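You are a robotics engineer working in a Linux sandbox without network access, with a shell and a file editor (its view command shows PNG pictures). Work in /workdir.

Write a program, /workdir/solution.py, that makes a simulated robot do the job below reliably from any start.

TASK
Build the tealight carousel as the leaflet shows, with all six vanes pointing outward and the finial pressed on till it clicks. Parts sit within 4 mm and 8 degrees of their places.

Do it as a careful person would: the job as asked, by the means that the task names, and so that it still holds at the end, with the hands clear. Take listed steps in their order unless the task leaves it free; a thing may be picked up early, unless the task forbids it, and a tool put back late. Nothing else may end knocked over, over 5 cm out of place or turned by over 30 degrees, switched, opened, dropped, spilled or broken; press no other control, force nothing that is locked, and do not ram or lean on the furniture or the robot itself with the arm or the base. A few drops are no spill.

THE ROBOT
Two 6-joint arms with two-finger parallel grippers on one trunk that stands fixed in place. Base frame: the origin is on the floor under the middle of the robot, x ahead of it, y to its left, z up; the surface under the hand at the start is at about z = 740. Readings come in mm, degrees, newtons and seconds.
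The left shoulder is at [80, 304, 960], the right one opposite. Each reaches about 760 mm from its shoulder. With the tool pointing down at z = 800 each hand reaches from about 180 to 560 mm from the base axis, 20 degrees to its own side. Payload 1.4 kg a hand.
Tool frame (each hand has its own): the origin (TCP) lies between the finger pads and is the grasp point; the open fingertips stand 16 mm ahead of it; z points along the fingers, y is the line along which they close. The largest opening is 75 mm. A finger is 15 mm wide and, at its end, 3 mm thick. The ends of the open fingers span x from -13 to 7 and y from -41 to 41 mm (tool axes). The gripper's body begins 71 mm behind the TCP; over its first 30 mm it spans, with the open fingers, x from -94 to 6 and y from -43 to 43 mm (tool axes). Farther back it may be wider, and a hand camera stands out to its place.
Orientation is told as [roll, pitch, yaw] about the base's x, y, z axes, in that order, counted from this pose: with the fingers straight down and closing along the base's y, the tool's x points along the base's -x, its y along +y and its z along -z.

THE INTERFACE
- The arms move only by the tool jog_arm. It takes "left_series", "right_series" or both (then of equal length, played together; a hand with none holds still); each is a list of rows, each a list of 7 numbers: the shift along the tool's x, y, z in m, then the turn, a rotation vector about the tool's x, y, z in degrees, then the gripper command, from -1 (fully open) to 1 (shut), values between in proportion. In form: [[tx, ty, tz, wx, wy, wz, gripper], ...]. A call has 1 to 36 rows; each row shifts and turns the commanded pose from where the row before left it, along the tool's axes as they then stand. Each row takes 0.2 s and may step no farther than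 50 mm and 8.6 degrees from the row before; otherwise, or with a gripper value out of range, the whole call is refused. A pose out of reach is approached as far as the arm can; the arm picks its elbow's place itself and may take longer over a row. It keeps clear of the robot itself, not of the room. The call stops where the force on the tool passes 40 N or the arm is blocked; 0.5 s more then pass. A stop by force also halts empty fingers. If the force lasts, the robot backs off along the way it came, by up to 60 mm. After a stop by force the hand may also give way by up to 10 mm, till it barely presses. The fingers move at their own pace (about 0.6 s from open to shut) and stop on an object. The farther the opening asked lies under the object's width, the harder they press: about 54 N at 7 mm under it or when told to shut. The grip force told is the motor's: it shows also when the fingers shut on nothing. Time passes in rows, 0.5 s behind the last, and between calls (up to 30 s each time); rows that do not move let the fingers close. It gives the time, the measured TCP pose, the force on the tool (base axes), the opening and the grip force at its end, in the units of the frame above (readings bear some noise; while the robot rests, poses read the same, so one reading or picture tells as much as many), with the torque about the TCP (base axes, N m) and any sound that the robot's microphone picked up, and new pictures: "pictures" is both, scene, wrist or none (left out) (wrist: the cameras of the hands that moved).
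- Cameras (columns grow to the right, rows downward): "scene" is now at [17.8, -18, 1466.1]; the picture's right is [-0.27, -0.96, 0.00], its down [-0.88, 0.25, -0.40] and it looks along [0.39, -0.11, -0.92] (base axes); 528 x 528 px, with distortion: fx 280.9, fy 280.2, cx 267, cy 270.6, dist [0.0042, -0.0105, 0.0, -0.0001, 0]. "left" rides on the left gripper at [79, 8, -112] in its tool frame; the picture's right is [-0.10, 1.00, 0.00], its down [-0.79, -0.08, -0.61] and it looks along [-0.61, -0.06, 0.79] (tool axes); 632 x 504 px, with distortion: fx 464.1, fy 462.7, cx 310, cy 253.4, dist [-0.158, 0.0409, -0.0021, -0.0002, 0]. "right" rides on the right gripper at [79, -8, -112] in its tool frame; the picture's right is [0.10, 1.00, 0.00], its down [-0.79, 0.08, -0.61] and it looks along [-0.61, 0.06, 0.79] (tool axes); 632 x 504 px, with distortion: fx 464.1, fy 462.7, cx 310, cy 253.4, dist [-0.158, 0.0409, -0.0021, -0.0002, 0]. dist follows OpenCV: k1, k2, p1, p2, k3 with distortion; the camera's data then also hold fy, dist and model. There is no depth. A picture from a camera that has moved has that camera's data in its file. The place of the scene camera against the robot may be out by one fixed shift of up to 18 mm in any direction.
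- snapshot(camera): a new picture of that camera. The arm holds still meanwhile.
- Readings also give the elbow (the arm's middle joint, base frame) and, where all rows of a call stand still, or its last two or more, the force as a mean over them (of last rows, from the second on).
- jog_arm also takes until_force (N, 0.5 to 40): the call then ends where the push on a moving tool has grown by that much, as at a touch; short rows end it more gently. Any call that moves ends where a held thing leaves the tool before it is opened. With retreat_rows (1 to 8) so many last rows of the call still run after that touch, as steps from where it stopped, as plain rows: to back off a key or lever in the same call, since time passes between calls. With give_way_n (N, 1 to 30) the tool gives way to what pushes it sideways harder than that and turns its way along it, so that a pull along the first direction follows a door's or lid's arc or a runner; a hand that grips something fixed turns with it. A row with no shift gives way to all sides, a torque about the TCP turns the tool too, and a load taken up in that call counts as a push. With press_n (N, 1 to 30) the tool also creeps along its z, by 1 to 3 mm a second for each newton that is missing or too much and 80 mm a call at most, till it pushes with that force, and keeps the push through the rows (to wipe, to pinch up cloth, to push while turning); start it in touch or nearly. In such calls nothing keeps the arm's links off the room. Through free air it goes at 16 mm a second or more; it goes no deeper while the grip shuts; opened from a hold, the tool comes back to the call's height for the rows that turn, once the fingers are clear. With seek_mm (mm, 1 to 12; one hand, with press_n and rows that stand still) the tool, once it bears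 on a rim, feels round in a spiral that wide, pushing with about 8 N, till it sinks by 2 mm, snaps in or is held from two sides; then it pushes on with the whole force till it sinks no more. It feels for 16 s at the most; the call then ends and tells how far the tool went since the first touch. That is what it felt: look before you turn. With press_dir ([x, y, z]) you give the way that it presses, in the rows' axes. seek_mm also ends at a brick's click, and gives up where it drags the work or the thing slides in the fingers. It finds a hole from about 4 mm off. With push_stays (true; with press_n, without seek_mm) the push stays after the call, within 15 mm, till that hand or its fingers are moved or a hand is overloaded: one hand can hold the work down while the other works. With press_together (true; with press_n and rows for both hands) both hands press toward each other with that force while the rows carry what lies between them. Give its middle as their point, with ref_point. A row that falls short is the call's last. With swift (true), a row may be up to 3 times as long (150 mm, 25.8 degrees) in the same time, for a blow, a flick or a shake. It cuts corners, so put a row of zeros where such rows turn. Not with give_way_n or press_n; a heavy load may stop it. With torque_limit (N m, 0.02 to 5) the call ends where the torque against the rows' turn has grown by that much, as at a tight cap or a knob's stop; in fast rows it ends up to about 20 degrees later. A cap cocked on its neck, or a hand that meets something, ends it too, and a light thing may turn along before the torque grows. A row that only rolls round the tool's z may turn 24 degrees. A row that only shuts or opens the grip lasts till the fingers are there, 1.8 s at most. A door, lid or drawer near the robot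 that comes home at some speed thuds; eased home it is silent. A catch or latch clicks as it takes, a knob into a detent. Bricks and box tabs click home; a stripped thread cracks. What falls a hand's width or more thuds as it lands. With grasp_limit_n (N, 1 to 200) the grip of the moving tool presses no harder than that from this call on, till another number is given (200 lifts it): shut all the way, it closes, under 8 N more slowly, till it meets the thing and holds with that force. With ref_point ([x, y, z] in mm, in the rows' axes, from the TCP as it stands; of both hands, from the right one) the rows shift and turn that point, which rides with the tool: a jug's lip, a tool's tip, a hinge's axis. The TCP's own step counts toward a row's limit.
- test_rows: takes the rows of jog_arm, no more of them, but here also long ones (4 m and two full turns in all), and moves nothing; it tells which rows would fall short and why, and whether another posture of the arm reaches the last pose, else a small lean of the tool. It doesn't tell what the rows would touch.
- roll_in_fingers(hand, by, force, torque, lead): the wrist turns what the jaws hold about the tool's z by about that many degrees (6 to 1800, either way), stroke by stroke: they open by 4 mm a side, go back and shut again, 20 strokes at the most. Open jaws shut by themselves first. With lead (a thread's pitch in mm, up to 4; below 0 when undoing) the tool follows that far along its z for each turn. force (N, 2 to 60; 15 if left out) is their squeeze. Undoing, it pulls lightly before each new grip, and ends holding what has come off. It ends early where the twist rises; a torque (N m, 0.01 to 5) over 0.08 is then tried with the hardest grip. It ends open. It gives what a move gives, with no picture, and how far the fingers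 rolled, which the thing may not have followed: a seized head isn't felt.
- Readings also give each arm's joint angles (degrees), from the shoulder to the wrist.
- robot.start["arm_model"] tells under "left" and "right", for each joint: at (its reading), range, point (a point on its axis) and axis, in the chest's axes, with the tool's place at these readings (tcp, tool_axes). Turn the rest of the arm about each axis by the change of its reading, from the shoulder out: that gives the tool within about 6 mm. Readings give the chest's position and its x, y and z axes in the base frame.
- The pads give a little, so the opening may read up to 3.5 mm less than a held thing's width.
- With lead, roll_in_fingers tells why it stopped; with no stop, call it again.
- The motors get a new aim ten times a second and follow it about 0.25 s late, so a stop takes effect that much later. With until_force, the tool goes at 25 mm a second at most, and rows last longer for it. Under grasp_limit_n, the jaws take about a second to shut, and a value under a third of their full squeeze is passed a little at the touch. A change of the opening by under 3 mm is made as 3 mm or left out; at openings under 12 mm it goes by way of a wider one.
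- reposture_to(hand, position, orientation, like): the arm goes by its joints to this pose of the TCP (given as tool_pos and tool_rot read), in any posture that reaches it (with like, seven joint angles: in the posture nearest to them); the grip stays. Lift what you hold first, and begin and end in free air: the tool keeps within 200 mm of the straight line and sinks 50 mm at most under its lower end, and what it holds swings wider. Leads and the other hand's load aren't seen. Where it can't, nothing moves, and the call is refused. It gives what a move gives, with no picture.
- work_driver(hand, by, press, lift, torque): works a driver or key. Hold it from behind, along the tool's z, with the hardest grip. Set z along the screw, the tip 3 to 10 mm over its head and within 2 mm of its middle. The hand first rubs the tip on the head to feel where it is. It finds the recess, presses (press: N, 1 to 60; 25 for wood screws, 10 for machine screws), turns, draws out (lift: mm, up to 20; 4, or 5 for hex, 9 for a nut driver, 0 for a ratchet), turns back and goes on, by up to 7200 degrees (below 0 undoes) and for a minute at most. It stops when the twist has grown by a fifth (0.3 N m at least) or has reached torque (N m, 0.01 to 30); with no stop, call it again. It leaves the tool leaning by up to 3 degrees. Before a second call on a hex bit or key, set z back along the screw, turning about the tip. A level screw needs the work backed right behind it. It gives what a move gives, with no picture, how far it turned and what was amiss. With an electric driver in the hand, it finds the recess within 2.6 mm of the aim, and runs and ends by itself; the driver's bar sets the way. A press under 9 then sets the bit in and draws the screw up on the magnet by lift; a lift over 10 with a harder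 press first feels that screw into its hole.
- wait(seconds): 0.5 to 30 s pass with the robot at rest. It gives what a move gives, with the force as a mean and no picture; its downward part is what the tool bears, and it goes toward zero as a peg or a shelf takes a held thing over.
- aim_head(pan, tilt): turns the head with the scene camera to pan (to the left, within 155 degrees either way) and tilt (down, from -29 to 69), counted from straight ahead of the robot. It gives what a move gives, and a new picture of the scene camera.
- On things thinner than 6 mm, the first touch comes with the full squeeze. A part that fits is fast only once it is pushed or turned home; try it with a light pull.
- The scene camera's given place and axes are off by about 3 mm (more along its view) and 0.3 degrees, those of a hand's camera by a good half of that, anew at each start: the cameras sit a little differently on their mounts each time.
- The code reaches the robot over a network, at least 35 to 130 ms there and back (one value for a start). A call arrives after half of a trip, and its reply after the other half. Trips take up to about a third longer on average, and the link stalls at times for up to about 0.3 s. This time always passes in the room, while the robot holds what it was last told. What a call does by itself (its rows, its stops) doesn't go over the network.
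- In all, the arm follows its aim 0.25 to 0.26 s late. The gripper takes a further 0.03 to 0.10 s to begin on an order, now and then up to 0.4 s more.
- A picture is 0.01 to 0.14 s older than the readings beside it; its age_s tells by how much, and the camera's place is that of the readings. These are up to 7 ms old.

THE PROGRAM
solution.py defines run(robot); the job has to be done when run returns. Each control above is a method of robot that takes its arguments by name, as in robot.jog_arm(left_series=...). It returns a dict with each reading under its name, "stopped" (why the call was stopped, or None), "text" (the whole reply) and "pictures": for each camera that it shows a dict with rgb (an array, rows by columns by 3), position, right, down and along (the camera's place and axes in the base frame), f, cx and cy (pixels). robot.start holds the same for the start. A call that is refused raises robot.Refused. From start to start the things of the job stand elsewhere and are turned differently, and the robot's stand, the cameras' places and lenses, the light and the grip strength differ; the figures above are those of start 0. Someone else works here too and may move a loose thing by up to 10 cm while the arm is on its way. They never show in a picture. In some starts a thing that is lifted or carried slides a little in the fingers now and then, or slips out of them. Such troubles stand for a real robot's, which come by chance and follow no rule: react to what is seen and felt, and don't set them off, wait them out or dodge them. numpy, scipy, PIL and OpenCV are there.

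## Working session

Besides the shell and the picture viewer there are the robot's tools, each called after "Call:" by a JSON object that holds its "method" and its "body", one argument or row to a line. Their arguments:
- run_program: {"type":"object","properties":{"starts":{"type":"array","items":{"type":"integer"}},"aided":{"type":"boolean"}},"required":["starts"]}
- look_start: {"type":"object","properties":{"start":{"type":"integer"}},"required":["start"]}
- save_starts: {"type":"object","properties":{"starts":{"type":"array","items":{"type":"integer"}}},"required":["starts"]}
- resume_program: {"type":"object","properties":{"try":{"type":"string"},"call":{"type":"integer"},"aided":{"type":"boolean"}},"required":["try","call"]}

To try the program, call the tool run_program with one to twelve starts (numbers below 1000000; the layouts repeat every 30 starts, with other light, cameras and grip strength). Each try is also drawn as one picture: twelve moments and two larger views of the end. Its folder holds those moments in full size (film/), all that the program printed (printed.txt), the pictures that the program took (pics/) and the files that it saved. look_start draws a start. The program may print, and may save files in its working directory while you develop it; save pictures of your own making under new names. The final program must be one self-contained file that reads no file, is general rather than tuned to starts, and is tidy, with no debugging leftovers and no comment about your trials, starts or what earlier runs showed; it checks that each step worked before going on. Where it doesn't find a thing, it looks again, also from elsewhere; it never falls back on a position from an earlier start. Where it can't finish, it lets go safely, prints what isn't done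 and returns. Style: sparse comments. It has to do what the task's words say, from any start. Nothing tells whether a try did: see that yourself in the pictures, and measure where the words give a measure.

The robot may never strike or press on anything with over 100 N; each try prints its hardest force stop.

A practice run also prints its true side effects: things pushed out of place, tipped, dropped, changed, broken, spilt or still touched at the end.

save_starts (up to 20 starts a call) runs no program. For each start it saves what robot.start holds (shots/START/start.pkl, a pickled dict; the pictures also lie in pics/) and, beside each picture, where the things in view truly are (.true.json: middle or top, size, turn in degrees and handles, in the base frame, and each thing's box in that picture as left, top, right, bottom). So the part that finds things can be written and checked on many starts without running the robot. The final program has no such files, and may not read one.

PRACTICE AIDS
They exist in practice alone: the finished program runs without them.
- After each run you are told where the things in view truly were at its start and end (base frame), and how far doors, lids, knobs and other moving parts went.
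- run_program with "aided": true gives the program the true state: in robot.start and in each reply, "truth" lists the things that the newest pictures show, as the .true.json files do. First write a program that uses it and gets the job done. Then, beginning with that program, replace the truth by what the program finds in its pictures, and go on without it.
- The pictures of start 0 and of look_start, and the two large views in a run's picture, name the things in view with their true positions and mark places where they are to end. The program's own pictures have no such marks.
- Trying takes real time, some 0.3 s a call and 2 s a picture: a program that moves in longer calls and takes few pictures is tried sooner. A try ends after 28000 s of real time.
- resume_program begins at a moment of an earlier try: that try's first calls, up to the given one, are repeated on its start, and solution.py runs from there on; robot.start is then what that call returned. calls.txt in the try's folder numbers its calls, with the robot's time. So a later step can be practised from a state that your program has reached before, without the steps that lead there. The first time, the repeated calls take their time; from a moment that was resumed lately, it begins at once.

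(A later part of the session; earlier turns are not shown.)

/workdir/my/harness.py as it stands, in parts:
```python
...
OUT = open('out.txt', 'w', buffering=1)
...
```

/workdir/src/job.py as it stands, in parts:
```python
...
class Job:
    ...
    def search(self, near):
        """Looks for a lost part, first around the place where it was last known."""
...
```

```bash
cd /workdir; cat src/shapes.py; cat src/arm.py
```

```text
SLAB, RING_TOP = 22.0, 28.2
RINGS = [(x, y) for x in (66, -66) for y in (-56, 56)]
POST_SPAN, POST_LENGTH, TENON = 80.0, 168.0, 14.0
HOLE_FLOOR, SHOULDER, PIN_TOP = 8.0, 192.5, 238.0
BEAM_HEIGHT = POST_LENGTH - TENON
HUB_HEIGHT, SOCKET_RADIUS, SOCKET_TOP = 36.0, 36.0, 16.0


def base_shape():
    s = Shape(2.0)
    s.box((-95, 95), (-100, 100), (0, SLAB), WALNUT, "high side")
    for at in RINGS:
        s.circle(19.5, RING_TOP, at, DARKER)
        s.circle(22.5, RING_TOP, at, LIGHTER)
        for k in range(12):
            bar = rectangle((19.9, 21.7), (-5.6, 5.6), 0, 30 * k) + [*at, 0]
            s.prism(bar + [0, 0, SLAB], bar + [0, 0, RING_TOP - 0.3], BRASS, "")
    s.circle(3.25, SLAB, cue=DARKER)
    for y in (-POST_SPAN, POST_SPAN):
        s.circle(4.2, SLAB, (0, y), DARKER)
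    return s


def tealight_shape():
    s = Shape(1.0)
    s.turned([(19, 0), (19, 13)], rims=(0,))
    s.turned([(19, 13), (19, 16)], WHITE, flanks=False)
    s.circle(18.7, 16, cue=LIGHTER)
    return s


def turntable_shape():
    s = Shape()
    s.turned([(2, 0), (3, 1.5), (3, 21.8)])
    s.turned([(46, 21.8), (46, 27)], WHITE, (0, 1))
    s.turned([(4.4, 27), (4.4, SHOULDER)], BEECH, (1,))
    s.turned([(2.85, SHOULDER), (2.85, PIN_TOP - 2), (1.85, PIN_TOP)], BRASS, (2,))
    for k in range(3):
        at = (rz(120 * k) @ [30, 0, 0])[:2]
        s.turned([(11.7, 33.7), (6.3, 47)], FIR, (0,), at)
        s.turned([(9.6, 47), (4, 62)], FIR, at=at)
        s.turned([(6.3, 62), (0.2, 78.4)], FIR, at=at)
    return s


def post_shape():
    s = Shape(1.0)
    body = [(8, TENON), (8, 29.5), (5.65, 34), (7.2, 40), (5.8, 46), (6.5, 58), (7.4, 71), (7.6, 84)]
    s.turned(body + [(r, POST_LENGTH - z) for r, z in body[-2::-1]], RED, (0, 14), cue=REDDER)
    tenon = [(3, 0), (4, 1.5), (4, TENON)]
    s.turned(tenon, rims=(0,))
    s.turned([(r, POST_LENGTH - z) for r, z in tenon[::-1]], rims=(2,))
    return s


def beam_shape():
    s = Shape(2.0)
    s.box((-13, 13), (-96, 96), (0, 12), WALNUT)
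    s.circle(5.2, 12, cue=DARKER)
    for y in (-POST_SPAN, POST_SPAN):
        s.circle(4.3, 12, (0, y), DARKER)
    return s


def hub_shape():
    s = Shape(1.0)
    s.turned([(11, 0), (11, HUB_HEIGHT)], WALNUT, (1,))
    s.circle(3.1, HUB_HEIGHT, cue=DARKER)
    for turn in range(0, 360, 60):
        s.box((SOCKET_RADIUS - 9, SOCKET_RADIUS + 9), (-9, 9), (0, SOCKET_TOP), WALNUT, turn=turn)
        s.outline(rectangle((SOCKET_RADIUS - 4.2, SOCKET_RADIUS + 4.2), (-4.2, 4.2), SOCKET_TOP, turn), DARKER)
        s.box((8, SOCKET_RADIUS - 8), (-5, 5), (2, 12.5), WALNUT, "high", turn)
    return s


def vane_shape():
    s = Shape(1.0)
    s.box((-6.6, 6.6), (-6.5, 6.5), (0, 18.2), BEECH)
    s.box((-4, 4), (-4, 4), (-14, 0), edges="side")
    s.prism(rectangle((-3, 3), (-3, 3), -15.6), rectangle((-4, 4), (-4, 4), -14), edges="low")
    half = [(5, 4.4), (66.1, 25.75), (75.85, 17.05)]
    rim = [(u, -w) for u, w in half] + [(79, 0)] + half[::-1]
    blade = pose(ry(0.6) @ rx(28.3), (0, 0, 10.7))
    s.prism(*[apply(blade, [(u, w, z) for u, w in rim]) for z in (-1.3, 1.3)], BEECH, "low high")
    return s


def finial_shape():
    s = Shape(0.8)
    s.turned([(8.7, 0), (8.7, 12), (10, 16.4), (8, 23), (0.3, 31.5)], RED, (0,), cue=REDDER)
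    return s


def hand_shape(opening, side):
    """Fingers and gripper body in the tool frame, with the edges that the hand's own camera sees."""
    s = Shape(1.0)
    levels = [(16.2, 6.6, -5, 2.3), (1.2, 7.4, -18.3, 4.1), (-12.3, 8.1, -26.8, 5.8), (-46.8, 10, -48.6, 18), (-63.9, 10.9, -59.5, 18.5)]
    for sign in (-1, 1):
        slices = np.array([[(x, sign * (opening / 2 + y), z) for x, y in ((front, 0), (back, 0), (back, thick), (front, thick))]
                           for z, back, front, thick in levels])
        s.solid(np.vstack(slices[:3]))
        s.solid(np.vstack(slices[2:]))
        for a, b in (((0, 0), (0, 1)), ((0, 0), (1, 0)), ((1, 0), (2, 0)), ((0, 2), (2, 2)), ((2, 2), (3, 2))):
            s.line(slices[a], slices[b])
        if (sign > 0) == (side == "right"):
            s.line(slices[4, 1], slices[4, 2])
        else:
            s.line((10, sign * (opening / 2 - 23), -65.5), (10, sign * (opening / 2 - 2), -65.5))
    s.box((-94, 10), (-opening / 2 - 22, opening / 2 + 22), (-76, -65.6), edges="")
    s.box((-94, 8), (-45, 45), (-100, -71), edges="")
    s.box((-79, -9), (-35, 35), (-200, -100), edges="")
    return s


def hand_balls(opening):
    """Balls (centre, radius) that fill the hand and its camera."""
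    balls = [(79, 0, -112, 30), (45, 0, -118, 12), (15, 0, -125, 14), (-44, 0, -125, 40)]
    for z, thick in ((14, 2.5), (9, 3.2), (3, 4), (-4, 5), (-12, 6), (-22, 9.5), (-34, 14), (-48, 18)):
        back, front = 7 - thick / 2, thick / 2 - 7 + 0.68 * (z - 16)
        for x in np.linspace(front, back, int((back - front) / (thick + 2)) + 2):
            balls += [(x, sign * (opening + thick) / 2, z, thick / 2 + 0.5) for sign in (-1, 1)]
    wide = max(35, opening / 2 + 10)
    balls += [(x, y, -77, 13) for x in np.linspace(-84, 0, 7) for y in np.linspace(-wide, wide, 7)]
    return np.array(balls, float)


def cup_shape(radius, bore):
    s = Shape(1.0)
    s.turned([(radius, -3), (radius, 13.9)], BEECH, (0, 1))
    s.circle(bore, 13.9, cue=DARKER)
    return s


def stand_shape():
    s = Shape(1.0)
    s.box((-12.1, 12.1), (-12.1, 12.1), (-18, 0), BEECH)
    s.outline(rectangle((-4.25, 4.25), (-4.25, 4.25), 0), DARKER)
    return s


def risers_shape():
    s = Shape(1.0)
    for y in (-50, 50):
        s.box((-25, 25), (y - 5, y + 5), (-10, 0), BEECH)
    return s


def holder_kind(shape):
    return Kind("holder", shape, [BEECH], 0, 0)


class Kind:
    """A sort of part: its shape, its symmetry about the upright, its slack in its seat, and how it stands at first."""

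    def __init__(self, name, shape, paints, count, period, slack=None, lift=0.0, holder=None, droop=0.0, sway=0.3):
        self.name, self.shape, self.count, self.period, self.slack = name, shape, count, period, slack
        self.holder, self.sway = holder, sway
        self.standing = pose(ry(droop), (0, 0, lift))
        self.skin = shape.skin
        self.sparse = self.skin[np.unique(np.round(self.skin / 9), axis=0, return_index=True)[1]]
        self.paint = paints[0]
        self.probes = {paint: self.paint_probes(paint) for paint in paints}

    def paint_probes(self, paint, count=70):
        """Points just inside the solids of one paint, and points beside them."""
        random = np.random.default_rng(0)
        own = np.array([p == paint for p in self.shape.paints])
        near = self.skin[np.abs(self.shape.distances(self.skin)[own].min(0)) < 0.5]
        pts = near[random.integers(len(near), size=3000)]
        inside, beside = pts + random.normal(0, 1, pts.shape), pts + random.normal(0, 6, pts.shape)
        aside = cKDTree(near[:, :2]).query(beside[:, :2])[0]
        return inside[self.shape.distances(inside)[own].min(0) < -0.5][:count], beside[(aside > 4) & (aside < 10)][:count]


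BASE = Kind("base", base_shape(), [WALNUT, BRASS], 1, 180, sway=0.1)
TURNTABLE = Kind("turntable", turntable_shape(), [WHITE, FIR], 1, 120, (0.3, 0.3, 0.3, 2.2, 2.2, 15), 3,
                 holder_kind(cup_shape(18, 3.1)), sway=1.2)
HUB = Kind("hub", hub_shape(), [WALNUT], 1, 60, (0.3, 0.3, 1, 0.8, 0.8, 12))
BEAM = Kind("beam", beam_shape(), [WALNUT], 1, 180, (6, 6, 1, 0.6, 2, 3), 10, holder_kind(risers_shape()))
POST = Kind("post", post_shape(), [RED], 2, 0, (0.5, 0.5, 1, 2.2, 2.2, 1), 3, holder_kind(cup_shape(14, 4.2)), sway=1.0)
TEALIGHT = Kind("tealight", tealight_shape(), [WHITE], 4, 0, (1, 1, 1.8, 1.8, 1.8, 1))
VANE = Kind("vane", vane_shape(), [BEECH], 6, 360, (0.5, 0.5, 1.8, 2, 4, 3), 18, holder_kind(stand_shape()), droop=2.6, sway=0.8)
FINIAL = Kind("finial", finial_shape(), [RED], 1, 0, (0.4, 0.4, 1.8, 1.5, 1.5, 1))
KINDS = [BASE, TURNTABLE, HUB, BEAM, POST, TEALIGHT, VANE, FINIAL]
FRAME = (TURNTABLE, POST, BEAM, HUB)
MISTAKEN_FOR = {FINIAL: POST}
# How far the command has to lead each joint, rising and falling, before the joint follows.
LEAD_UP = np.array([0.42, 1.15, 0.62, 0.9, 0.7, 0.85])
LEAD_DOWN = np.array([0.42, 1.6, 1.1, 0.9, 0.7, 0.85])
# Millimetres that a degree of each joint is worth at the hand.
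LEVER = np.array([7.0, 7.0, 6.0, 4.5, 4.0, 3.0])
STIFFNESS = np.array([80, 80, 80, 10, 10, 10])  # N m per radian
WIDE_OPEN = 75.0


class Trouble(Exception):
    pass


def lead(way):
    return (LEAD_UP - LEAD_DOWN) / 2 + way * (LEAD_UP + LEAD_DOWN) / 2


class Arm:
    """One arm: its readings, the command that it trails, and how far off its camera has found the readings."""

    def __init__(self, robot, side):
        self.robot, self.side = robot, side
        self.chain = Chain(robot.start, side)
        self.aim = self.chain.ik(self.chain.home)
        self.grip = -1.0
        self.held = self.partner = None
        self.snapped, self.way = False, np.ones(6)
        self.offsets, self.error, self.seen_at = np.zeros(6), np.eye(4), None
        self.take(robot.start)
        self.calibrate(Picture(robot.start["pictures"][side]))

    def take(self, reply):
        self.reply = reply
        self.read = read_pose(reply, self.side)
        self.q = self.chain.ik(self.read)
        self.opening = float(reply[self.side + "_opening"])
        self.force = np.array(reply[self.side + "_wrist_force"], float)

    def calibrate(self, picture):
        """Places the camera on the hand by the outline of the fingers."""
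        self.mount = inv(self.read) @ picture.read
        fit = Fit()
        fit.add("hand", np.eye(4), hand_shape(self.opening, self.side))
        fit.shapes["hand"].balls = np.zeros((0, 4))
        fit.add("camera", self.mount, spread=(1.6, 1.6, 1.6, 0.17, 0.17, 0.17))
        fit.view(picture, "camera", np.eye(4))
        self.calibrated = fit.search().solve().match("hand")[0] > 0.65
        if self.calibrated:
            self.mount = fit.poses["camera"]

    @property
    def pose(self):
        return self.hand(self.q)

    def hand(self, q):
        """Where the hand truly is at these joint readings."""
        return self.chain.fk(q + self.offsets) @ self.error

    def settle(self, T):
        """Takes the hand's true pose, and lays its offset from the readings on the joints as far as that is plausible."""
        weights = np.repeat([0.33, 80], 3)
        moved = inv(self.read) @ self.chain.fk(self.q + np.eye(6))
        J = np.array([twist(step) * weights for step in moved]).T
        self.offsets = np.linalg.solve(J.T @ J + np.diag([0.25] * 3 + [0.11] * 3), J.T @ (twist(inv(self.read) @ T) * weights))
        self.error = inv(self.chain.fk(self.q + self.offsets)) @ T

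    @property
    def eye(self):
        return apply(self.pose, self.mount[:3, 3])

    def doubt(self):
        moved = 100 if self.seen_at is None else np.abs(self.q - self.seen_at).max()
        return [min(0.6 + 0.15 * moved, 5)] * 3 + [min(0.2 + 0.05 * moved, 3 if self.seen_at is None else 1.3)] * 3

    def joints_for(self, T):
        return self.chain.ik(T @ inv(self.error)) - self.offsets

    def camera_gap(self, q):
        """How much nearer to its trunk the robot would let the camera come, for each posture."""
        return trunk_gap((self.chain.frames(q)[0] @ self.mount)[:, :3, 3]) - 50

    def load(self):
        """Points of the held part in the tool frame."""
        return None if self.held is None else apply(self.held.local, self.held.kind.sparse)

    def balls(self, q, opening=None, load=None):
        """Centres and radii of balls that fill forearm, hand and load, for each posture."""
        T, joints = self.chain.frames(q + self.offsets)
        T = T @ self.error
        own = hand_balls(self.opening if opening is None else opening)
        if load is not None:
            own = np.vstack([own, np.c_[load, np.ones(len(load))]])
        along = np.linspace(0, 1, 6)[:, None]
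        links = np.concatenate([joints[:, 1:2] + along * (joints[:, 2:3] - joints[:, 1:2]), joints[:, 3:]], 1)
        centres = own[:, :3] @ T[:, :3, :3].transpose(0, 2, 1) + T[:, None, :3, 3]
        return np.concatenate([links, centres], 1), np.r_[np.full(7, 46.0), own[:, 3]]

    def send(self, aims, **options):
        """Commands a series of postures, one to a row."""
        rows = []
        for aim in np.clip(aims, self.chain.low + 0.5, self.chain.high - 0.5):
            step = twist(inv(self.chain.fk(self.aim)) @ self.chain.fk(aim))
            count = int(max(np.linalg.norm(step[:3]) / 44, np.linalg.norm(step[3:]) / 0.135)) + 1
            stations = self.chain.fk(np.linspace(self.aim, aim, count + 1))
            steps = [twist(inv(a) @ b) for a, b in zip(stations, stations[1:])]
            rows += [[*map(float, s[:3] / 1000), *map(float, np.degrees(s[3:])), self.grip] for s in steps]
            self.aim = np.array(aim)
        for first in range(0, len(rows), 36):
            reply = self.robot.jog_arm(**{self.side + "_series": rows[first:first + 36]}, **options)
            for arm in (self, self.partner):
                arm.take(reply)
            self.snapped |= "heard" in reply["text"] and ("snap" in reply["text"] or "click" in reply["text"])
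            if reply["stopped"] or "out of reach" in reply["text"]:
                self.aim = self.q + lead(0)
                raise Trouble(f"the {self.side} arm was stopped: {reply['stopped'] or 'out of reach'}")
            if self.held and not self.holds(self.held):
                raise Trouble(f"the {self.held.kind.name} has left the fingers")

    def holds(self, part):
        return self.opening > GRIPS[part.kind].width - 5.5

    def leading(self, path, pace):
        """Aims along a path of postures at so many mm a row, each joint led by its friction."""
        aims = []
        for a, b in zip(path, path[1:]):
            length = np.linalg.norm((b - a) * LEVER)
            way = np.clip((b - a) / 0.3, -1, 1)
            if not aims:
                aims.append(a + lead(0.7 * way))
            count = int(length / pace + (1 if length < 2 * pace else 2))
            share = np.arange(1, count + 1) / count
            share = share if count < 4 else share - 0.12 * np.sin(2 * np.pi * share)
            aims += [a + s * (b - a) + lead(way) for s in share]
        return aims

    def rest_at(self, aims, goal):
        """Plays the aims, then takes the lead off so that the joints don't creep on."""
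        self.send(aims + [aims[-1], goal + lead(0)])

    def follow(self, path, pace=30.0, free=True):
        path = np.vstack([self.q, path])
        self.rest_at(self.leading(path, pace), path[-1])
        if free:
            self.resync(0.7 * (np.abs(path[-1] - path[-2]) > 1.5))

    def resync(self, trust):
        """Corrects the tracked command by where the joints have come to rest in free air."""
        ahead = self.aim - self.q
        ahead += trust * (lead(0) - ahead)
        self.aim = self.q + np.clip(ahead, -LEAD_DOWN - 0.15, LEAD_UP + 0.15)

    def line(self, T, pace=12.0, free=True):
        """Moves the hand straight to a pose."""
        start = self.pose
        step = np.r_[T[:3, 3] - start[:3, 3], rotvec(start[:3, :3].T @ T[:3, :3])]
        count = int(np.linalg.norm(step[:3]) / 25) + 1
        poses = [pose(start[:3, :3] @ rot(s * step[3:]), start[:3, 3] + s * step[:3]) for s in np.arange(1, count + 1) / count]
        self.follow(self.joints_for(np.array(poses)), pace, free)

    def approach(self, T, back, point=(0, 0, 0), again=False, beyond=0.0):
        """Backs off and ramps slowly to a pose or a share beyond; all joints slide, so each trails by a repeatable way."""
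        goal, top = self.joints_for(np.array([T, back]))
        if self.chain.margin(goal) < -2:
            raise Trouble(f"the {self.side} arm can't reach so far")
        ways = self.way[None] if again else 1 - 2 * (np.arange(64)[:, None] >> np.arange(6) & 1)
        ways = np.where((goal - top) * ways > (-0.8 if again else -0.4), ways, -ways)
        starts = goal - ways * np.maximum((goal - top) * ways, 1.0)
        strays = (self.hand(starts) @ np.r_[point, 1])[:, :3] - apply(back, point)
        best = np.argmin(np.linalg.norm(strays, axis=1) - strays[:, 2])
        start, self.way = starts[best], ways[best]
        top = np.where((goal - top) * self.way < 0.4, goal, top)
        goal = goal + beyond * (goal - top)
        aims = self.leading([self.q, top], 10) + [start + lead(-self.way)] * 2
        aims += [q + lead(self.way) for q in (*np.linspace(start, top, 3), *np.linspace(top, goal, 9)[1:])]
        self.rest_at(aims, goal)

    def reach(self, T, back, tolerance, point=(0, 0, 0), tries=4):
        """Brings a point of the hand to its place, approaching afresh until it is near enough; tells if the way is free."""
        for attempt in range(tries):
            self.approach(T, back, point, attempt > 0)
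            miss = apply(T, point) - apply(self.pose, point)
            self.note('reach', miss)
            if attempt and miss[2] < -4.5:
                return False
            self.resync(0.6 if attempt else 0.9)
            if np.linalg.norm(miss) < tolerance:
                break
        return True

    def press(self, point, forces):
        """Pushes straight down with a point of the hand, harder and harder until something snaps home."""
        start = self.q.copy()
        for force in forces:
            heights = (self.chain.fk(self.q + np.r_[np.zeros((1, 6)), 0.01 * np.eye(6)]) @ np.r_[point, 1])[:, 2]
            levers = (heights[1:] - heights[0]) / math.radians(0.01) / 1000
            aim = start + lead(0) - np.degrees(force * levers / STIFFNESS)
            self.send([*np.linspace(self.aim, aim, 4)[1:], aim, aim])
            self.note('press', force, self.force, self.q - start)
            if self.snapped:
                break
        self.send(np.linspace(self.aim, start + lead(0), 5)[1:])
        return self.snapped

    def note(self, *args):
        pass

    def fingers(self, opening, **options):
        self.grip = float(np.clip(1 - 2 * opening / WIDE_OPEN, -1, 1))
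        self.send([self.aim] * 2, **options)

    def picture(self):
        reply = self.robot.snapshot(camera=self.side)
        return Picture(reply["pictures"][self.side])
```

```bash
cd /workdir; sed -n 280,300p src/job.py; cat my/beams.py; cat my/part.sh; cat my/b.sh; cat my/full.py; ls runs | tail -30
```

```text
            loose = [part for part in self.bench.all(seat.kind) if part.loose]
            choices = [(*choice, part) for part in loose for choice in [self.choose_grasp(part, seat)] if choice]
            if choices:
                _, arm, grasp, part = min(choices, key=lambda choice: choice[0])
                return self.lift(self.grab(part, arm, grasp))
            if not any(self.detour(part, seat) for part in loose):
                break
        raise Trouble(f"the {seat.kind.name} can't be reached")

    def check(self, arm, part):
        """Looks at a part that is about to be gripped."""
        fit = self.bench.look([arm], focus=[part])
        self.bench.refind(fit)
        if part.loose and part in self.bench.parts and self.bench.missed(fit, part):
            self.bench.part_from_holder(part)
            self.bench.lose(part)
        if part not in self.bench.parts or self.bench.missed(fit, part):
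            raise Trouble(f"the {part.kind.name} is not where it was")
        if self.bench.astray(fit, 0.55):
            raise Trouble(f"the {arm.side} hand has lost its bearings")

exec(open('/workdir/my/dev.py').read()); harness()
import re
for f in sorted(g for p in sys.argv[1:] for g in glob.glob(W+f'runs/{p}*/out.txt')):
    L=open(f).read().split('\n'); kind=None
    for i,l in enumerate(L):
        if 'GRASP' in l: kind=l.split()[1]
        if kind=='beam' and l.strip().startswith('opening'):
            n=int(L[i+1].split()[1]) if 'look' in L[i+1] else None
            if n is None: continue
            try: st=pickle.load(open(f.replace('out.txt',f'look_{n}.pkl'),'rb'))
            except Exception: continue
            p=[p for p in st['parts'] if isinstance(p['parent'],str)][0]; g=inv(p['local']); op=float(l.split()[1])
            tips=[apply(g,(0,s*op/2,16)) for s in (-1,1)]
            print(f.split('/')[-2],l.strip(),f'sway {np.degrees(np.arcsin(g[2,1])):.0f} lean {np.degrees(np.arcsin(g[1,2])):.0f} y {g[1,3]:.0f} tips z',np.round([t[2] for t in tips],1),'SLIP' if 'left the tool' in L[i+2] else '')
#!/bin/bash
# run from-call to-call
awk -v a=$2 -v b=$3 '{ if ($1=="look") n=$2; else if (match($0,/\[[0-9]+ t=/)) n=substr($0,RSTART+1,RLENGTH-4)+0; if (n>=a && n<=b) print }' /workdir/runs/$1/out.txt | grep -v -E "^ +(reach|reject)" | cut -c1-${4:-150}
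#!/bin/bash
cd /workdir; my/build.sh src/kin.py src/vision.py src/shapes.py src/arm.py src/bench.py src/paths.py src/job.py "$@"
def run(robot):
    t0 = time.time(); s = int(os.getcwd().split('start')[-1].split('_')[0])
    if s in RESUME: job = STATE['job'] = resumed(robot, *RESUME[s])
    else: job = STATE['job'] = Job(Counted(robot))
    try:
        for step in job.build():
            log('STEP', step, job.robot.n, f'real {time.time() - t0:.0f} cpu {time.process_time():.0f}')
            if step == STOP_AT: break
    except Trouble as t:
        print('FAILED', step, t); log('FAILED', step, t)
        job.finish()
    print('undone', job.undone(), job.robot.n, f't {job.robot.t:.0f} real {time.time() - t0:.0f} cpu {time.process_time():.0f}')
027_start20
027_start24
028_start19
028_start20
028_start4
028_start50
028_start80
028_start9
029_start10
029_start11
029_start12
029_start14
029_start22
029_start3
029_start5
029_start6
029_start64
029_start8
030_start11
030_start15
030_start16
030_start17
030_start18
030_start21
030_start23
030_start25
030_start26
030_start28
030_start29
030_start8
```

```bash
cd /workdir; python3 my/beams.py 027 028 029 030 2>&1 | cut -c1-220
```

```text
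027_start13 opening 27.4 [ 0.31 -1.62  1.91] sway -25 lean -0 y -28 tips z [ 7.6 -3.7] 
027_start19 opening 27.0 [0.97 0.71 1.13] sway 15 lean -10 y 31 tips z [-2.4  4.6] 
027_start20 opening 26.8 [0.43 0.1  1.03] sway 15 lean 0 y 30 tips z [-2.4  4.5] SLIP
027_start24 opening 27.3 [ 0.4  -0.12  2.92] sway -25 lean 0 y -30 tips z [ 8.7 -3. ] 
028_start19 opening 27.0 [1.84 0.26 2.27] sway 15 lean -10 y 31 tips z [-3.4  3.8] 
028_start20 opening 26.4 [ 0.07 -1.55  1.84] sway 10 lean -0 y 30 tips z [-6.4 -1.7] 
028_start50 opening 25.9 [ 0.98 -1.11  2.3 ] sway 10 lean -0 y -29 tips z [-6.  -1.5] 
028_start80 opening 25.6 [-0.47  0.15  1.81] sway 10 lean -0 y 28 tips z [-6.2 -1.8] 
028_start9 opening 27.2 [0.27 0.41 2.13] sway -25 lean -10 y -29 tips z [ 8.  -3.5] 
029_start10 opening 27.2 [0.17 0.34 1.98] sway 21 lean 0 y 19 tips z [-4.6  5. ] 
029_start11 opening 27.3 [ 0.92 -0.14  2.6 ] sway 20 lean -10 y -28 tips z [-4.2  5.2] 
029_start12 opening 26.9 [-0.06  1.21  1.65] sway 15 lean -0 y 28 tips z [-5.5  1.3] 
029_start14 opening 27.4 [ 0.69 -0.29  2.41] sway 25 lean 10 y 29 tips z [-3.5  8.2] 
029_start22 opening 27.3 [0.16 0.3  2.28] sway -25 lean -10 y -29 tips z [ 8.2 -3.3] 
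029_start3 opening 26.9 [-0.61  0.03  1.6 ] sway -15 lean -10 y -28 tips z [ 3.3 -3.5] 
029_start5 opening 25.3 [ 0.   -0.12 -1.1 ] sway 10 lean 10 y -32 tips z [-5.1 -0.7] 
029_start5 opening 26.8 [0.61 1.13 1.71] sway -15 lean 0 y -30 tips z [ 1.2 -5.7] 
029_start6 opening 27.2 [0.82 0.79 2.65] sway 20 lean 10 y 27 tips z [-4.1  5.2] 
029_start64 opening 27.2 [ 0.13 -1.06  2.48] sway -20 lean -10 y -27 tips z [ 5.3 -4. ] 
029_start8 opening 26.8 [0.81 0.51 0.84] sway 15 lean 10 y 28 tips z [-4.6  2.4] 
030_start11 opening 27.3 [-0.38 -0.29  2.47] sway 20 lean 9 y 28 tips z [-3.8  5.4] 
030_start15 opening 27.4 [ 1.16 -0.5   2.71] sway 20 lean 10 y 29 tips z [-4.2  5.2] 
030_start16 opening 27.2 [0.3  0.17 1.63] sway -20 lean 1 y -30 tips z [ 4.5 -4.8] 
030_start17 opening 27.2 [0.19 1.16 2.73] sway 20 lean 10 y 27 tips z [-3.8  5.4] 
030_start18 opening 27.2 [ 1.01 -0.4   2.73] sway 20 lean -10 y -28 tips z [-4.1  5.3] 
030_start21 opening 27.2 [-0.89 -1.63  2.21] sway 24 lean -9 y -30 tips z [-2.8  8.3] 
030_start23 opening 27.2 [0.2  1.08 2.05] sway -20 lean 1 y -30 tips z [ 4.9 -4.5] SLIP
030_start23 opening 26.2 [ 0.62 -1.08  2.04] sway -15 lean -0 y 29 tips z [ 5.3 -1.4] 
030_start25 opening 27.1 [-0.34 -0.61  1.63] sway -15 lean 0 y -28 tips z [ 1.4 -5.6] 
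030_start26 opening 27.2 [0.37 1.43 1.58] sway 20 lean -0 y 18 tips z [-4.8  4.3] 
030_start28 opening 27.4 [-1.27  0.28  2.16] sway -20 lean -10 y -28 tips z [ 5.4 -3.8] SLIP
030_start29 opening 27.2 [-0.41  0.93  2.67] sway 20 lean 10 y 27 tips z [-3.6  5.5] 
030_start8 opening 27.3 [-0.05  0.34  1.66] sway -20 lean 0 y -30 tips z [ 4.6 -4.7] 
```

```bash
cd /workdir; cat my/heldstat.py; cat my/harness.py; ls runs/030_start23 | grep -v -E "look_|state_" | head -20
```

```text
import re,sys,glob,collections,numpy as np
S=collections.defaultdict(list)
for f in sorted(glob.glob(f'/workdir/runs/{sys.argv[1]}*/out.txt')):
    kind=None
    for l in open(f):
        if 'GRASP' in l: kind=l.split()[1]
        m=re.search(r'held ([\d.]+)/(\d+)',l)
        if m and int(m[2])>20: S[kind,len(re.findall(r' [lr] \d+/',l))].append(float(m[1]))
for k,v in sorted(S.items()): print(k,len(v),np.percentile(v,[2,10,25,50,90]).round(2))
import pickle, os, time, sys
np.set_printoptions(precision=2, suppress=True, linewidth=200)
cv2.setNumThreads(1)
OUT = open('out.txt', 'w', buffering=1)
def log(*a):
    print(*[np.round(x, 2) if isinstance(x, (float, np.floating)) else x for x in a], file=OUT)
class Counted:
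    def __init__(self, robot, n=0):
        self._r, self.n, self.start, self.truth, self.t = robot, n, robot.start, None, 0
        self.Refused = robot.Refused
    def __getattr__(self, name):
        f = getattr(self._r, name)
        def call(**k):
            r = f(**k); self.n += 1
            if r.get('truth'): self.truth = {**(self.truth or {}), **{t['name']: t for t in r['truth']}}; self.fresh = [t['name'] for t in r['truth']]
            if r.get('stopped'): log('  STOPPED', self.n, r['stopped'])
            if name != 'snapshot':
                self.t = r.get('time', self.t)
                extra = [l for l in r['text'].split('\n') if not l.startswith(('time:', 'left_', 'right_', 'chest ', 'head pan')) and l.strip() and 'joints allow' not in l]
                if extra: log('  text', self.n, ' | '.join(extra)[:400])
            return r
        return call
def deg6(t): return t * [1, 1, 1, 57.3, 57.3, 57.3]
def overlay(fit, view):
    pic = view[0]; im = cv2.resize(pic.rgb[:, :, ::-1], None, fx=1.5, fy=1.5, interpolation=cv2.INTER_CUBIC)
    for n in fit.shapes:
        p = fit.samples(view, n)
        if not len(p): continue
        uv, nr, _ = fit.imaged(view, n, p); off, w = pic.find_edges(uv, nr, p[:, 6:], 1.5)
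        for (u, v), o, ww in zip(uv, off, w):
            cv2.circle(im, (int(((u + 0.5) * 1.5 - 0.5) * 16), int(((v + 0.5) * 1.5 - 0.5) * 16)), 8, (0, 255, 0) if abs(o) < 0.8 and ww > 0.25 else (255, 0, 255), -1, cv2.LINE_AA, 4)
    return im[::-1, ::-1]
STATE = {}
ALL = KINDS + [TURNTABLE.holder, POST.holder, VANE.holder, BEAM.holder]
def state_of(job):
    b = job.bench; names = {k: i for i, k in enumerate(ALL)}
    ref = lambda p: None if p is None else p.side if isinstance(p, Arm) else b.parts.index(p)
    arms = [{**{k: v for k, v in vars(a).items() if k not in ('robot', 'chain', 'held', 'reply', 'partner')}, 'chain': vars(a.chain), 'held': ref(a.held)} for a in job.arms]
    parts = [{**{k: v for k, v in vars(p).items() if k not in ('shape',)}, 'kind': names[p.kind], 'holder': p.holder is not None, 'parent': ref(p.parent)} for p in b.parts]
    fixtures = []
    return dict(arms=arms, parts=parts, fixtures=fixtures, bench={k: v for k, v in vars(b).items() if k not in ('arms', 'parts', 'fixtures')}, n=getattr(job.robot, 'n', 0), spots=job.spots)
def job_from(st, robot=None):
    job = Job.__new__(Job); job.robot = robot; job.arms = []; job.spots = st.get('spots', []); job.doubted = []; job.unseen = []; job.shunned = []; job.attempt = 0; job.random = np.random.default_rng(0)
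    for d in st['arms']:
        a = Arm.__new__(Arm); a.way = np.ones(6); a.offsets = np.zeros(6); vars(a).update(d); a.chain = Chain.__new__(Chain); vars(a.chain).update(d['chain']); a.robot = robot; job.arms.append(a)
    job.arms[0].partner, job.arms[1].partner = job.arms[::-1]
    b = job.bench = Bench(job.arms); vars(b).update(st['bench']); b.axes = st['bench'].get('frame', b.axes) if 'axes' not in st['bench'] else b.axes
    job.spots = [s if np.ndim(s) == 2 else shift(*s, b.height) for s in job.spots]
    b.parts = [Part.__new__(Part) for _ in st['parts']]
    deref = lambda r: None if r is None else job.arms[r == 'right'] if isinstance(r, str) else b.parts[r]
    for p, d in zip(b.parts, st['parts']):
        vars(p).update({'home': d['rest'][:3, 3], **d}); p.kind = ALL[d['kind']]; p.shape = p.kind.shape; p.holder = p.kind.holder.shape if d['holder'] else None; p.parent = deref(d['parent'])
    for a in job.arms: a.held = deref(a.held)
    b.parts += [Part(KINDS[i].holder, shift(*T[:3, 3]) @ spin(heading(T))) for T, i in st['fixtures']]
    return job
def checkpoint(job, tag=''):
    pickle.dump(state_of(job), open(f'state_{job.robot.n}.pkl', 'wb'))
def resumed(robot, run, n):
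    return job_from(pickle.load(open(f'/workdir/runs/{run}/state_{n}.pkl', 'rb')), Counted(robot, n))
_look = Bench.look
def traced_look(self, arms, unsure=(), focus=(), pictures=None, **k):
    job = STATE['job']; t0 = time.process_time()
    pictures = pictures or {arm: arm.picture() for arm in arms}
    before = {a: a.pose for a in arms}; held = {a.held: a.held.local for a in self.arms if a.held}
    st = state_of(job); st['unsure'] = [self.parts.index(p) for p in unsure]
    st['focus'] = [self.parts.index(p) for p in focus]
    st['pictures'] = {a.side: {**{k: v for k, v in vars(p).items() if k not in ('soft', 'gradients', 'paints', 'rgb')}, 'png': cv2.imencode('.png', p.rgb)[1]} for a, p in pictures.items()}
    n = job.robot.n
    if STATE.get('keep', True): pickle.dump(st, open(f'look_{n}.pkl', 'wb'))
    fit = _look(self, arms, unsure, focus, pictures, **k)
    text = ''
    for i, (_, a, _) in enumerate(fit.views):
        h, c = np.sum([(0, 0)] + [s for (j, p), s in fit.scores.items() if j == i and not p.held], axis=0)
        d = deg6(twist(inv(before[a]) @ a.pose)); text += f' {a.side[0]} {h}/{c} d={np.linalg.norm(d[:3]):.1f}mm,{np.linalg.norm(d[3:]):.1f}°'
    for p, l in held.items(): text += f' held {fit.match(p)[0]:.2f}/{fit.match(p)[1]} {deg6(twist(l @ inv(p.local))).round(1)}'
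    bad = [f'{p.kind.name}{self.parts.index(p)}:{fit.match(p)[0]:.2f}/{fit.match(p)[1]}' for p in self.parts if fit.match(p)[1] > 25 and fit.match(p)[0] < 0.6]
    log(f'  look {n}{text}', *bad, f'{time.process_time() - t0:.1f}s')
    return fit
Bench.look = traced_look
Arm.note = lambda self, *a: log('     ', *a)
def job_note(self, *a):
    log('' if a[0] in ('GRASP', 'END', 'TROUBLE', 'STEER', 'AGAIN', 'VERIFY') else '   ', *a, f'[{self.robot.n} t={self.robot.t:.0f}]' if a[0] in ('GRASP', 'END', 'TROUBLE') else '')
    if a[0] in ('END', 'TROUBLE'): checkpoint(self)
    if a[0] in ('TROUBLE', 'AGAIN', 'VERIFY'): print(a[0], self.robot.n, *a[1:])
Job.note = job_note
Bench.note = lambda self, p, *a: log('      found' if a[-1] else '      reject', p.kind.name, p.pose[:2, 3].round(0), np.round(a[:-1], 2)) if a[-1] or a[0] > 0.55 else None
def truth_map(job, truth):
    t = [t for t in truth if t['name'] == 'carousel base'][0]
    M = pose(rz(wrap(t['yaw'] + 90, 180)), t['centre'][:2] + [749]); b = job.bench; b.height = 749.0
    L = [(BASE, 0, 0, 0)] + [(TEALIGHT, x, y, 0) for x in (-140, -68) for y in (165, 237)] + [(POST, -135, y, 0) for y in (310, 370)]
    L += [(TURNTABLE, 20, 330, 0), (HUB, 50, 195, 40), (FINIAL, 120, 270, 0), (BEAM, 125, -260, 0)] + [(VANE, x, y, 0) for x in (-150, -25) for y in (-180, -260, -340)]
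    b.parts = [Part(k, M @ shift(x, y) @ spin(a) @ k.standing) for k, x, y, a in L]; b.measure_area()
def aided_start(robot):
    job = STATE['job'] = Job(Counted(robot))
    s = int(os.getcwd().split('start')[-1]) % 30
    import json, glob
    truth_map(job, [t for f in glob.glob(f'/workdir/shots/{s}/pics/*.true.json') for t in json.load(open(f))['things']])
    for a, y in zip(job.arms, (-35, 0)):
        a.follow([a.joints_for(pointing(y, 0, np.r_[(a.chain.foot + rz(y) @ [235, 0, 0])[:2], 1010]))]); job.bench.look([a])
    return job
def offset_of(part, seat):
    T = inv(seat.pose) @ part.pose
    return f'off {T[:3, 3].round(2)} tilt {(T[:2, 2] * 57.3).round(2)} yaw {heading(T):.1f}'
def at_look(robot, run, n):
    job = STATE['job'] = job_from(pickle.load(open(f'/workdir/runs/{run}/look_{n}.pkl', 'rb')), Counted(robot, n))
    return job

def truly(robot, names=('top beam', 'spoked hub', 'tree turntable')):
    T = getattr(robot, 'truth', None) or {}
    return ' '.join(f"{n.split()[-1][:4]} {np.array(T[n]['centre'][:2])} {T[n]['yaw']}" for n in names if n in T and n in robot.fresh)
calls.txt
film
film.png
out.txt
pics
printed.txt
solution.py
```

```bash
cd /workdir; grep -n "GRASP beam" -A16 runs/028_start20/out.txt | grep -v -E "reach|reject" | cut -c1-200 | head -30; echo; grep -n "left the tool" -B3 -A3 runs/027_start20/out.txt runs/030_start23/out.txt runs/030_start28/out.txt | cut -c1-330
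```

```text
200: GRASP beam right 10.0 -89.59 [237 t=590]
201-  look 240 r 327/363 d=8.6mm,2.1° 0.4s
202-  look 242 r 377/427 d=1.1mm,0.2° 0.2s
207-  look 247 r 306/360 d=0.3mm,0.1° 0.2s
208-    opening 26.4 [ 0.07 -1.55  1.84] 
209-  look 250 r 187/203 d=0.3mm,0.1° held 0.87/179 [-0.1  0.   0.4  0.  -0.1 -0. ] 0.3s
210-  look 254 r 615/779 d=8.7mm,1.9° l 1598/1774 d=2.0mm,0.6° held 0.84/216 [-0.1  0.   0.1  0.  -0.1 -0. ] 1.4s
211-    hover off [ -0.05  10.8  106.44] tilt [-0.24 -1.56] yaw 0.0 2 
214-  look 258 r 612/769 d=0.6mm,0.1° l 1610/1763 d=0.2mm,0.0° held 0.85/316 [-0.1 -0.  -0.  -0.   0.2 -0.1] 0.7s
215-    poised 84.0 off [ 0.62 -1.25 90.33] tilt [ 0.11 -0.2 ] yaw -0.3 [ 1.2  -0.89 84.  ] 
216-    tap [-0.27  0.29 -2.58] [1.3 0.4 0.6] 

runs/027_start20/out.txt-198-  look 235 r 301/353 d=0.3mm,0.2° 0.2s
runs/027_start20/out.txt-199-    opening 26.8 [0.43 0.1  1.03] 
runs/027_start20/out.txt-200-  look 238 r 197/203 d=0.3mm,0.1° held 0.88/184 [-0.2  0.2  0.2  0.3 -0.   0.2] 0.3s
runs/027_start20/out.txt:201:  STOPPED 239 stopped in row 7 (right hand): the held thing left the tool; the commanded pose is now the measured one
runs/027_start20/out.txt:202:  text 239 stopped in row 7 (right hand): the held thing left the tool; the commanded pose is now the measured one
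runs/027_start20/out.txt:203: TROUBLE the right arm was stopped: stopped in row 7 (right hand): the held thing left the tool; the commanded pose is now the measured one [239 t=584]
runs/027_start20/out.txt-204-  look 243 r 884/1090 d=8.6mm,4.5° 0.8s
runs/027_start20/out.txt-205-      found beam [ 537. -425.] [  0.92 291.     0.89   0.79   0.85]
runs/027_start20/out.txt-206- GRASP beam right 17.96 89.57 [243 t=593]
--
runs/030_start23/out.txt-214-  look 253 r 319/378 d=1.0mm,0.2° 0.2s
runs/030_start23/out.txt-215-    opening 27.2 [0.2  1.08 2.05] 
runs/030_start23/out.txt-216-  look 256 r 164/216 d=1.0mm,0.2° held 0.84/187 [ 0.1 -0.1  0.2 -0.1 -0.1 -0.3] 0.2s
runs/030_start23/out.txt:217:  STOPPED 258 stopped in row 9 (right hand): the held thing left the tool; the commanded pose is now the measured one
runs/030_start23/out.txt:218:  text 258 stopped in row 9 (right hand): the held thing left the tool; the commanded pose is now the measured one
runs/030_start23/out.txt:219: TROUBLE the right arm was stopped: stopped in row 9 (right hand): the held thing left the tool; the commanded pose is now the measured one [258 t=686]
runs/030_start23/out.txt-220-  look 262 r 1294/1501 d=2.1mm,0.4° 0.9s
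runs/030_start23/out.txt-221-      reject beam [ 600. -376.] [  0.56 210.     0.22   0.73   0.66]
runs/030_start23/out.txt-222-      reject beam [ 606. -358.] [  0.56 206.     0.24   0.74   0.67]
--
runs/030_start28/out.txt-255-  look 293 r 397/449 d=1.1mm,0.4° 0.2s
runs/030_start28/out.txt-256-    opening 27.4 [-1.27  0.28  2.16] 
runs/030_start28/out.txt-257-  look 296 r 221/289 d=0.9mm,0.2° held 0.93/200 [ 0.1 -0.2  0.2 -0.  -0.1  0.1] 0.3s
runs/030_start28/out.txt:258:  STOPPED 298 stopped in row 10 (right hand): the held thing left the tool; the commanded pose is now the measured one
runs/030_start28/out.txt:259:  text 298 stopped in row 10 (right hand): the held thing left the tool; the commanded pose is now the measured one
runs/030_start28/out.txt:260: TROUBLE the right arm was stopped: stopped in row 10 (right hand): the held thing left the tool; the commanded pose is now the measured one [298 t=774]
runs/030_start28/out.txt-261-  look 302 r 1073/1270 d=1.2mm,0.6° 0.8s
runs/030_start28/out.txt-262-      reject beam [ 609. -318.] [  0.6  296.     0.32   0.79   0.96]
runs/030_start28/out.txt-263-      reject beam [ 616. -342.] [  0.59 293.     0.33   0.76   0.97]
```

```bash
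cd /workdir; cat > my/slides.py <<'E'
import re,sys,glob,numpy as np
for f in sorted(g for p in sys.argv[1:] for g in glob.glob(f'/workdir/runs/{p}*/out.txt')):
    kind=None; stage=''
    for l in open(f):
        if 'GRASP' in l: kind=l.split()[1]; k=0; stage='lift'
        if 'hover' in l: stage='insert'
        m=re.search(r'look (\d+).*held ([\d.]+)/(\d+) \[([^\]]*)\]',l)
        if m:
            d=np.array(m[4].split(),float); k+=1
            if (np.linalg.norm(d[:3])>3 or np.linalg.norm(d[3:])>4.5) and stage=='lift': print(f.split('/')[-2],kind,'look',m[1],'nr',k,d)
        if 'left the' in l and 'TROUBLE' in l: print(f.split('/')[-2],kind,'SLIP OUT',l.strip()[-20:])
E
python3 my/slides.py 01 02 03 | cut -c1-140; ls runs | wc -l
```

```text
014_start1 turntable look 17 nr 1 [ 0.7 -0.5 -0.7  5.8  1.6  5.9]
014_start2 vane look 197 nr 1 [ 2.8 -0.2 -2.9  0.  -0.4 -0.8]
014_start2 vane look 201 nr 2 [-2.7 -0.1  3.8 -0.5 -0.1  1. ]
014_start2 vane look 234 nr 1 [-1.2 -0.1 -1.1 -0.1  6.6 -0. ]
014_start2 vane look 237 nr 2 [-0.3 -0.3  1.1 -0.9 -5.2  0.1]
017_start19 tealight look 61 nr 2 [-1.8 -0.7  2.4  0.1 -0.4  0.8]
017_start9 tealight look 29 nr 1 [ 1.3 -0.2 -3.6 -0.2  0.2  0.6]
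018_start13 vane look 409 nr 1 [-0.4 -0.1  1.   0.1  4.5 -0.8]
018_start13 vane look 638 nr 2 [-5.4 -0.2  7.  -1.2  0.1  1.7]
018_start13 vane look 651 nr 5 [ 1.8  0.2 -3.3  2.6 -4.9  1.8]
018_start39 tealight look 23 nr 1 [ 1.6 -0.1 -2.6 -0.7  0.9  0.5]
018_start39 tealight look 52 nr 1 [ 1.8 -0.2 -2.8 -0.3  1.2  0.6]
018_start49 tealight look 56 nr 1 [ 1.6  0.1 -2.8  0.1  1.  -0.3]
018_start50 tealight look 100 nr 1 [ 1.9 -0.1 -2.5  0.1  0.2  0.2]
018_start50 hub look 348 nr 2 [-3.5 -0.2 -5.4 -1.3  0.9 -1.7]
018_start50 vane look 375 nr 1 [ 0.3 -0.1 -0.6  0.5 -4.6  0.4]
026_start7 vane look 386 nr 2 [-2.5  0.1  3.3 -0.   0.4  1.3]
026_start7 vane look 415 nr 1 [ 2.5 -0.2 -2.7  0.4  0.4  1. ]
026_start7 vane look 520 nr 1 [ 2.4 -0.3 -3.5  0.3  0.4 -0.4]
026_start7 vane look 524 nr 2 [-2.7  0.2  3.6  0.2  0.1  0.7]
027_start13 tealight look 31 nr 1 [ 2.  -0.1 -3.3 -0.   1.4  0.5]
027_start13 tealight look 35 nr 2 [-1.8  0.4  2.4  0.1 -0.6 -2. ]
027_start13 tealight look 70 nr 1 [ 2.5 -0.1 -3.7 -0.4  1.   1.1]
027_start13 vane look 550 nr 2 [-2.3 -0.1  3.1 -0.1 -0.9  2.1]
027_start13 vane look 584 nr 1 [ 2.1 -0.3 -3.1 -1.   0.5  0. ]
027_start13 vane look 587 nr 2 [-2.8 -0.   3.4  0.3  0.3  0.5]
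027_start13 vane look 629 nr 1 [-1.4  0.2  2.6  0.6  9.1 -0.2]
027_start13 vane look 633 nr 2 [ 1.6 -0.4 -1.7 -0.7 -8.7  0.6]
027_start13 vane look 665 nr 1 [ 2.6 -0.2 -1.6 -0.1 -0.8 -0.2]
027_start13 vane look 710 nr 2 [-2.  -0.   2.3 -0.2 -0.1  0.9]
027_start13 vane look 742 nr 1 [ 2.5 -0.2 -2.3 -0.3 -0.1 -0.2]
027_start13 vane look 745 nr 2 [-1.7  0.   2.6 -0.3 -1.5  1. ]
027_start19 tealight look 29 nr 1 [ 2.  -0.  -2.6  0.5  0.6 -0.9]
027_start19 tealight look 60 nr 1 [ 1.8  0.3 -2.9  0.4  0.7 -2.6]
027_start19 tealight look 92 nr 1 [ 2.   0.2 -2.8 -0.   0.5 -0.6]
027_start20 beam SLIP OUT ured one [239 t=584]
027_start24 tealight look 33 nr 1 [ 2.1  0.  -3.3 -0.6  0.8  1.1]
027_start24 tealight look 100 nr 1 [ 2.  -0.2 -3.6 -0.5  1.6  1.1]
027_start24 vane look 379 nr 1 [ 2.1 -0.3 -2.7 -0.2  0.4 -0.8]
027_start24 vane look 384 nr 2 [-2.7  0.1  3.3 -0.   0.3  0.6]
028_start19 tealight look 26 nr 1 [ 1.7 -0.2 -2.5  0.3  0.7  0.7]
028_start19 tealight look 30 nr 2 [-2.   0.3  2.8 -0.4  0.2  0.1]
028_start19 tealight look 61 nr 2 [-1.3 -0.2  2.3 -1.2  3.1  3.2]
028_start19 tealight look 90 nr 2 [-1.7 -0.2  3.6  0.1  1.8  0.3]
028_start19 vane look 360 nr 1 [ 2.5 -0.4 -3.3 -0.2 -0.1 -0.6]
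028_start19 vane look 366 nr 2 [-2.7  0.2  3.4 -0.   0.3  0.9]
028_start19 vane look 405 nr 1 [ 1.9 -0.4 -2.8 -0.4  0.5 -0.7]
028_start19 vane look 409 nr 2 [-2.6  0.2  3.5 -0.   0.2  0.8]
028_start19 vane look 529 nr 1 [ 2.6 -0.3 -1.7  0.6 -0.1 -1. ]
028_start19 vane look 534 nr 2 [-2.   0.2  2.9 -0.4 -1.9  1.1]
028_start19 vane look 603 nr 1 [ 2.2 -0.4 -2.2  0.1 -0.4 -0.6]
028_start19 vane look 733 nr 1 [ 2.6 -0.4 -3.   0.1 -0.3 -0.7]
028_start20 tealight look 61 nr 1 [ 2.2 -0.1 -3.3  0.2  1.6  0.3]
028_start20 turntable look 157 nr 1 [-4.5  0.1 -3.3  1.4 -2.4  1.9]
028_start20 vane look 412 nr 2 [-1.9 -0.1  2.5 -0.1  0.1  0.9]
028_start4 tealight look 26 nr 1 [ 1.9 -0.2 -3.2 -0.2  1.2  0.8]
028_start4 tealight look 30 nr 2 [-1.5  0.2  2.9  0.1 -0.1 -0.2]
028_start4 tealight look 55 nr 1 [ 2.2 -0.2 -3.5 -0.1  1.8  1. ]
028_start4 tealight look 91 nr 1 [ 2.1 -0.1 -3.7 -0.1  1.4  0.9]
028_start50 tealight look 25 nr 1 [ 2.2 -0.1 -3.2  0.9  1.2 -0.7]
028_start50 vane look 589 nr 1 [  3.2   0.   -0.3   0.7 -11.    1.8]
028_start50 finial look 677 nr 2 [ 1.9  0.1 -2.4  0.1 -3.7 -0.5]
028_start80 finial look 709 nr 1 [-1.1  0.1  2.9  0.1  1.  -0.2]
028_start9 tealight look 22 nr 1 [ 2.1 -0.2 -3.7 -0.2  1.3  1.8]
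028_start9 tealight look 26 nr 2 [-1.8  0.4  2.5 -0.1 -0.5 -1.7]
028_start9 tealight look 51 nr 1 [ 1.7 -0.2 -3.   0.   1.2  1.1]
028_start9 tealight look 56 nr 2 [-1.8  0.5  2.6  0.1 -0.8 -1.7]
028_start9 vane look 363 nr 2 [-2.1  0.   2.4 -0.3  0.3  0.8]
028_start9 vane look 396 nr 1 [ 2.7 -0.1 -3.5 -0.2  0.  -0.5]
028_start9 vane look 401 nr 2 [-2.6 -0.2  2.9 -0.1 -2.   0.3]
028_start9 vane look 440 nr 1 [ 2.4 -0.1 -3.2  0.1 -0.1 -0.4]
028_start9 vane look 483 nr 1 [ 2.2 -0.3 -2.8 -0.1 -0.1 -0.5]
028_start9 vane look 487 nr 2 [-2.5  0.   3.  -0.2  0.4  0.9]
028_start9 vane look 529 nr 2 [-1.6 -0.1  3.7 -0.8 -3.1  0.9]
029_start10 tealight look 37 nr 1 [-1.6 -0.5 -3.9 -1.1  0.6 -0.3]
029_start10 finial look 691 nr 2 [-0.3  0.  -0.9  0.1  5.4 -0.2]
029_start11 tealight look 60 nr 2 [-1.7  0.3  3.1  1.  -1.2 -1.3]
029_start14 tealight look 59 nr 2 [-2.1  0.2  3.  -0.7 -1.3 -0.7]
029_start22 tealight look 29 nr 2 [-1.8  0.5  2.7  0.8 -0.8  0.1]
029_start22 tealight look 61 nr 2 [ 1.   0.  -1.5  1.   4.4 -0.1]
029_start22 tealight look 120 nr 1 [ 1.5  0.2 -2.6  0.2  1.2 -0.3]
029_start5 tealight look 91 nr 2 [-1.5  0.2  2.7  0.4 -0.7  0.7]
030_start23 beam SLIP OUT ured one [258 t=686]
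030_start28 beam SLIP OUT ured one [298 t=774]
83
```

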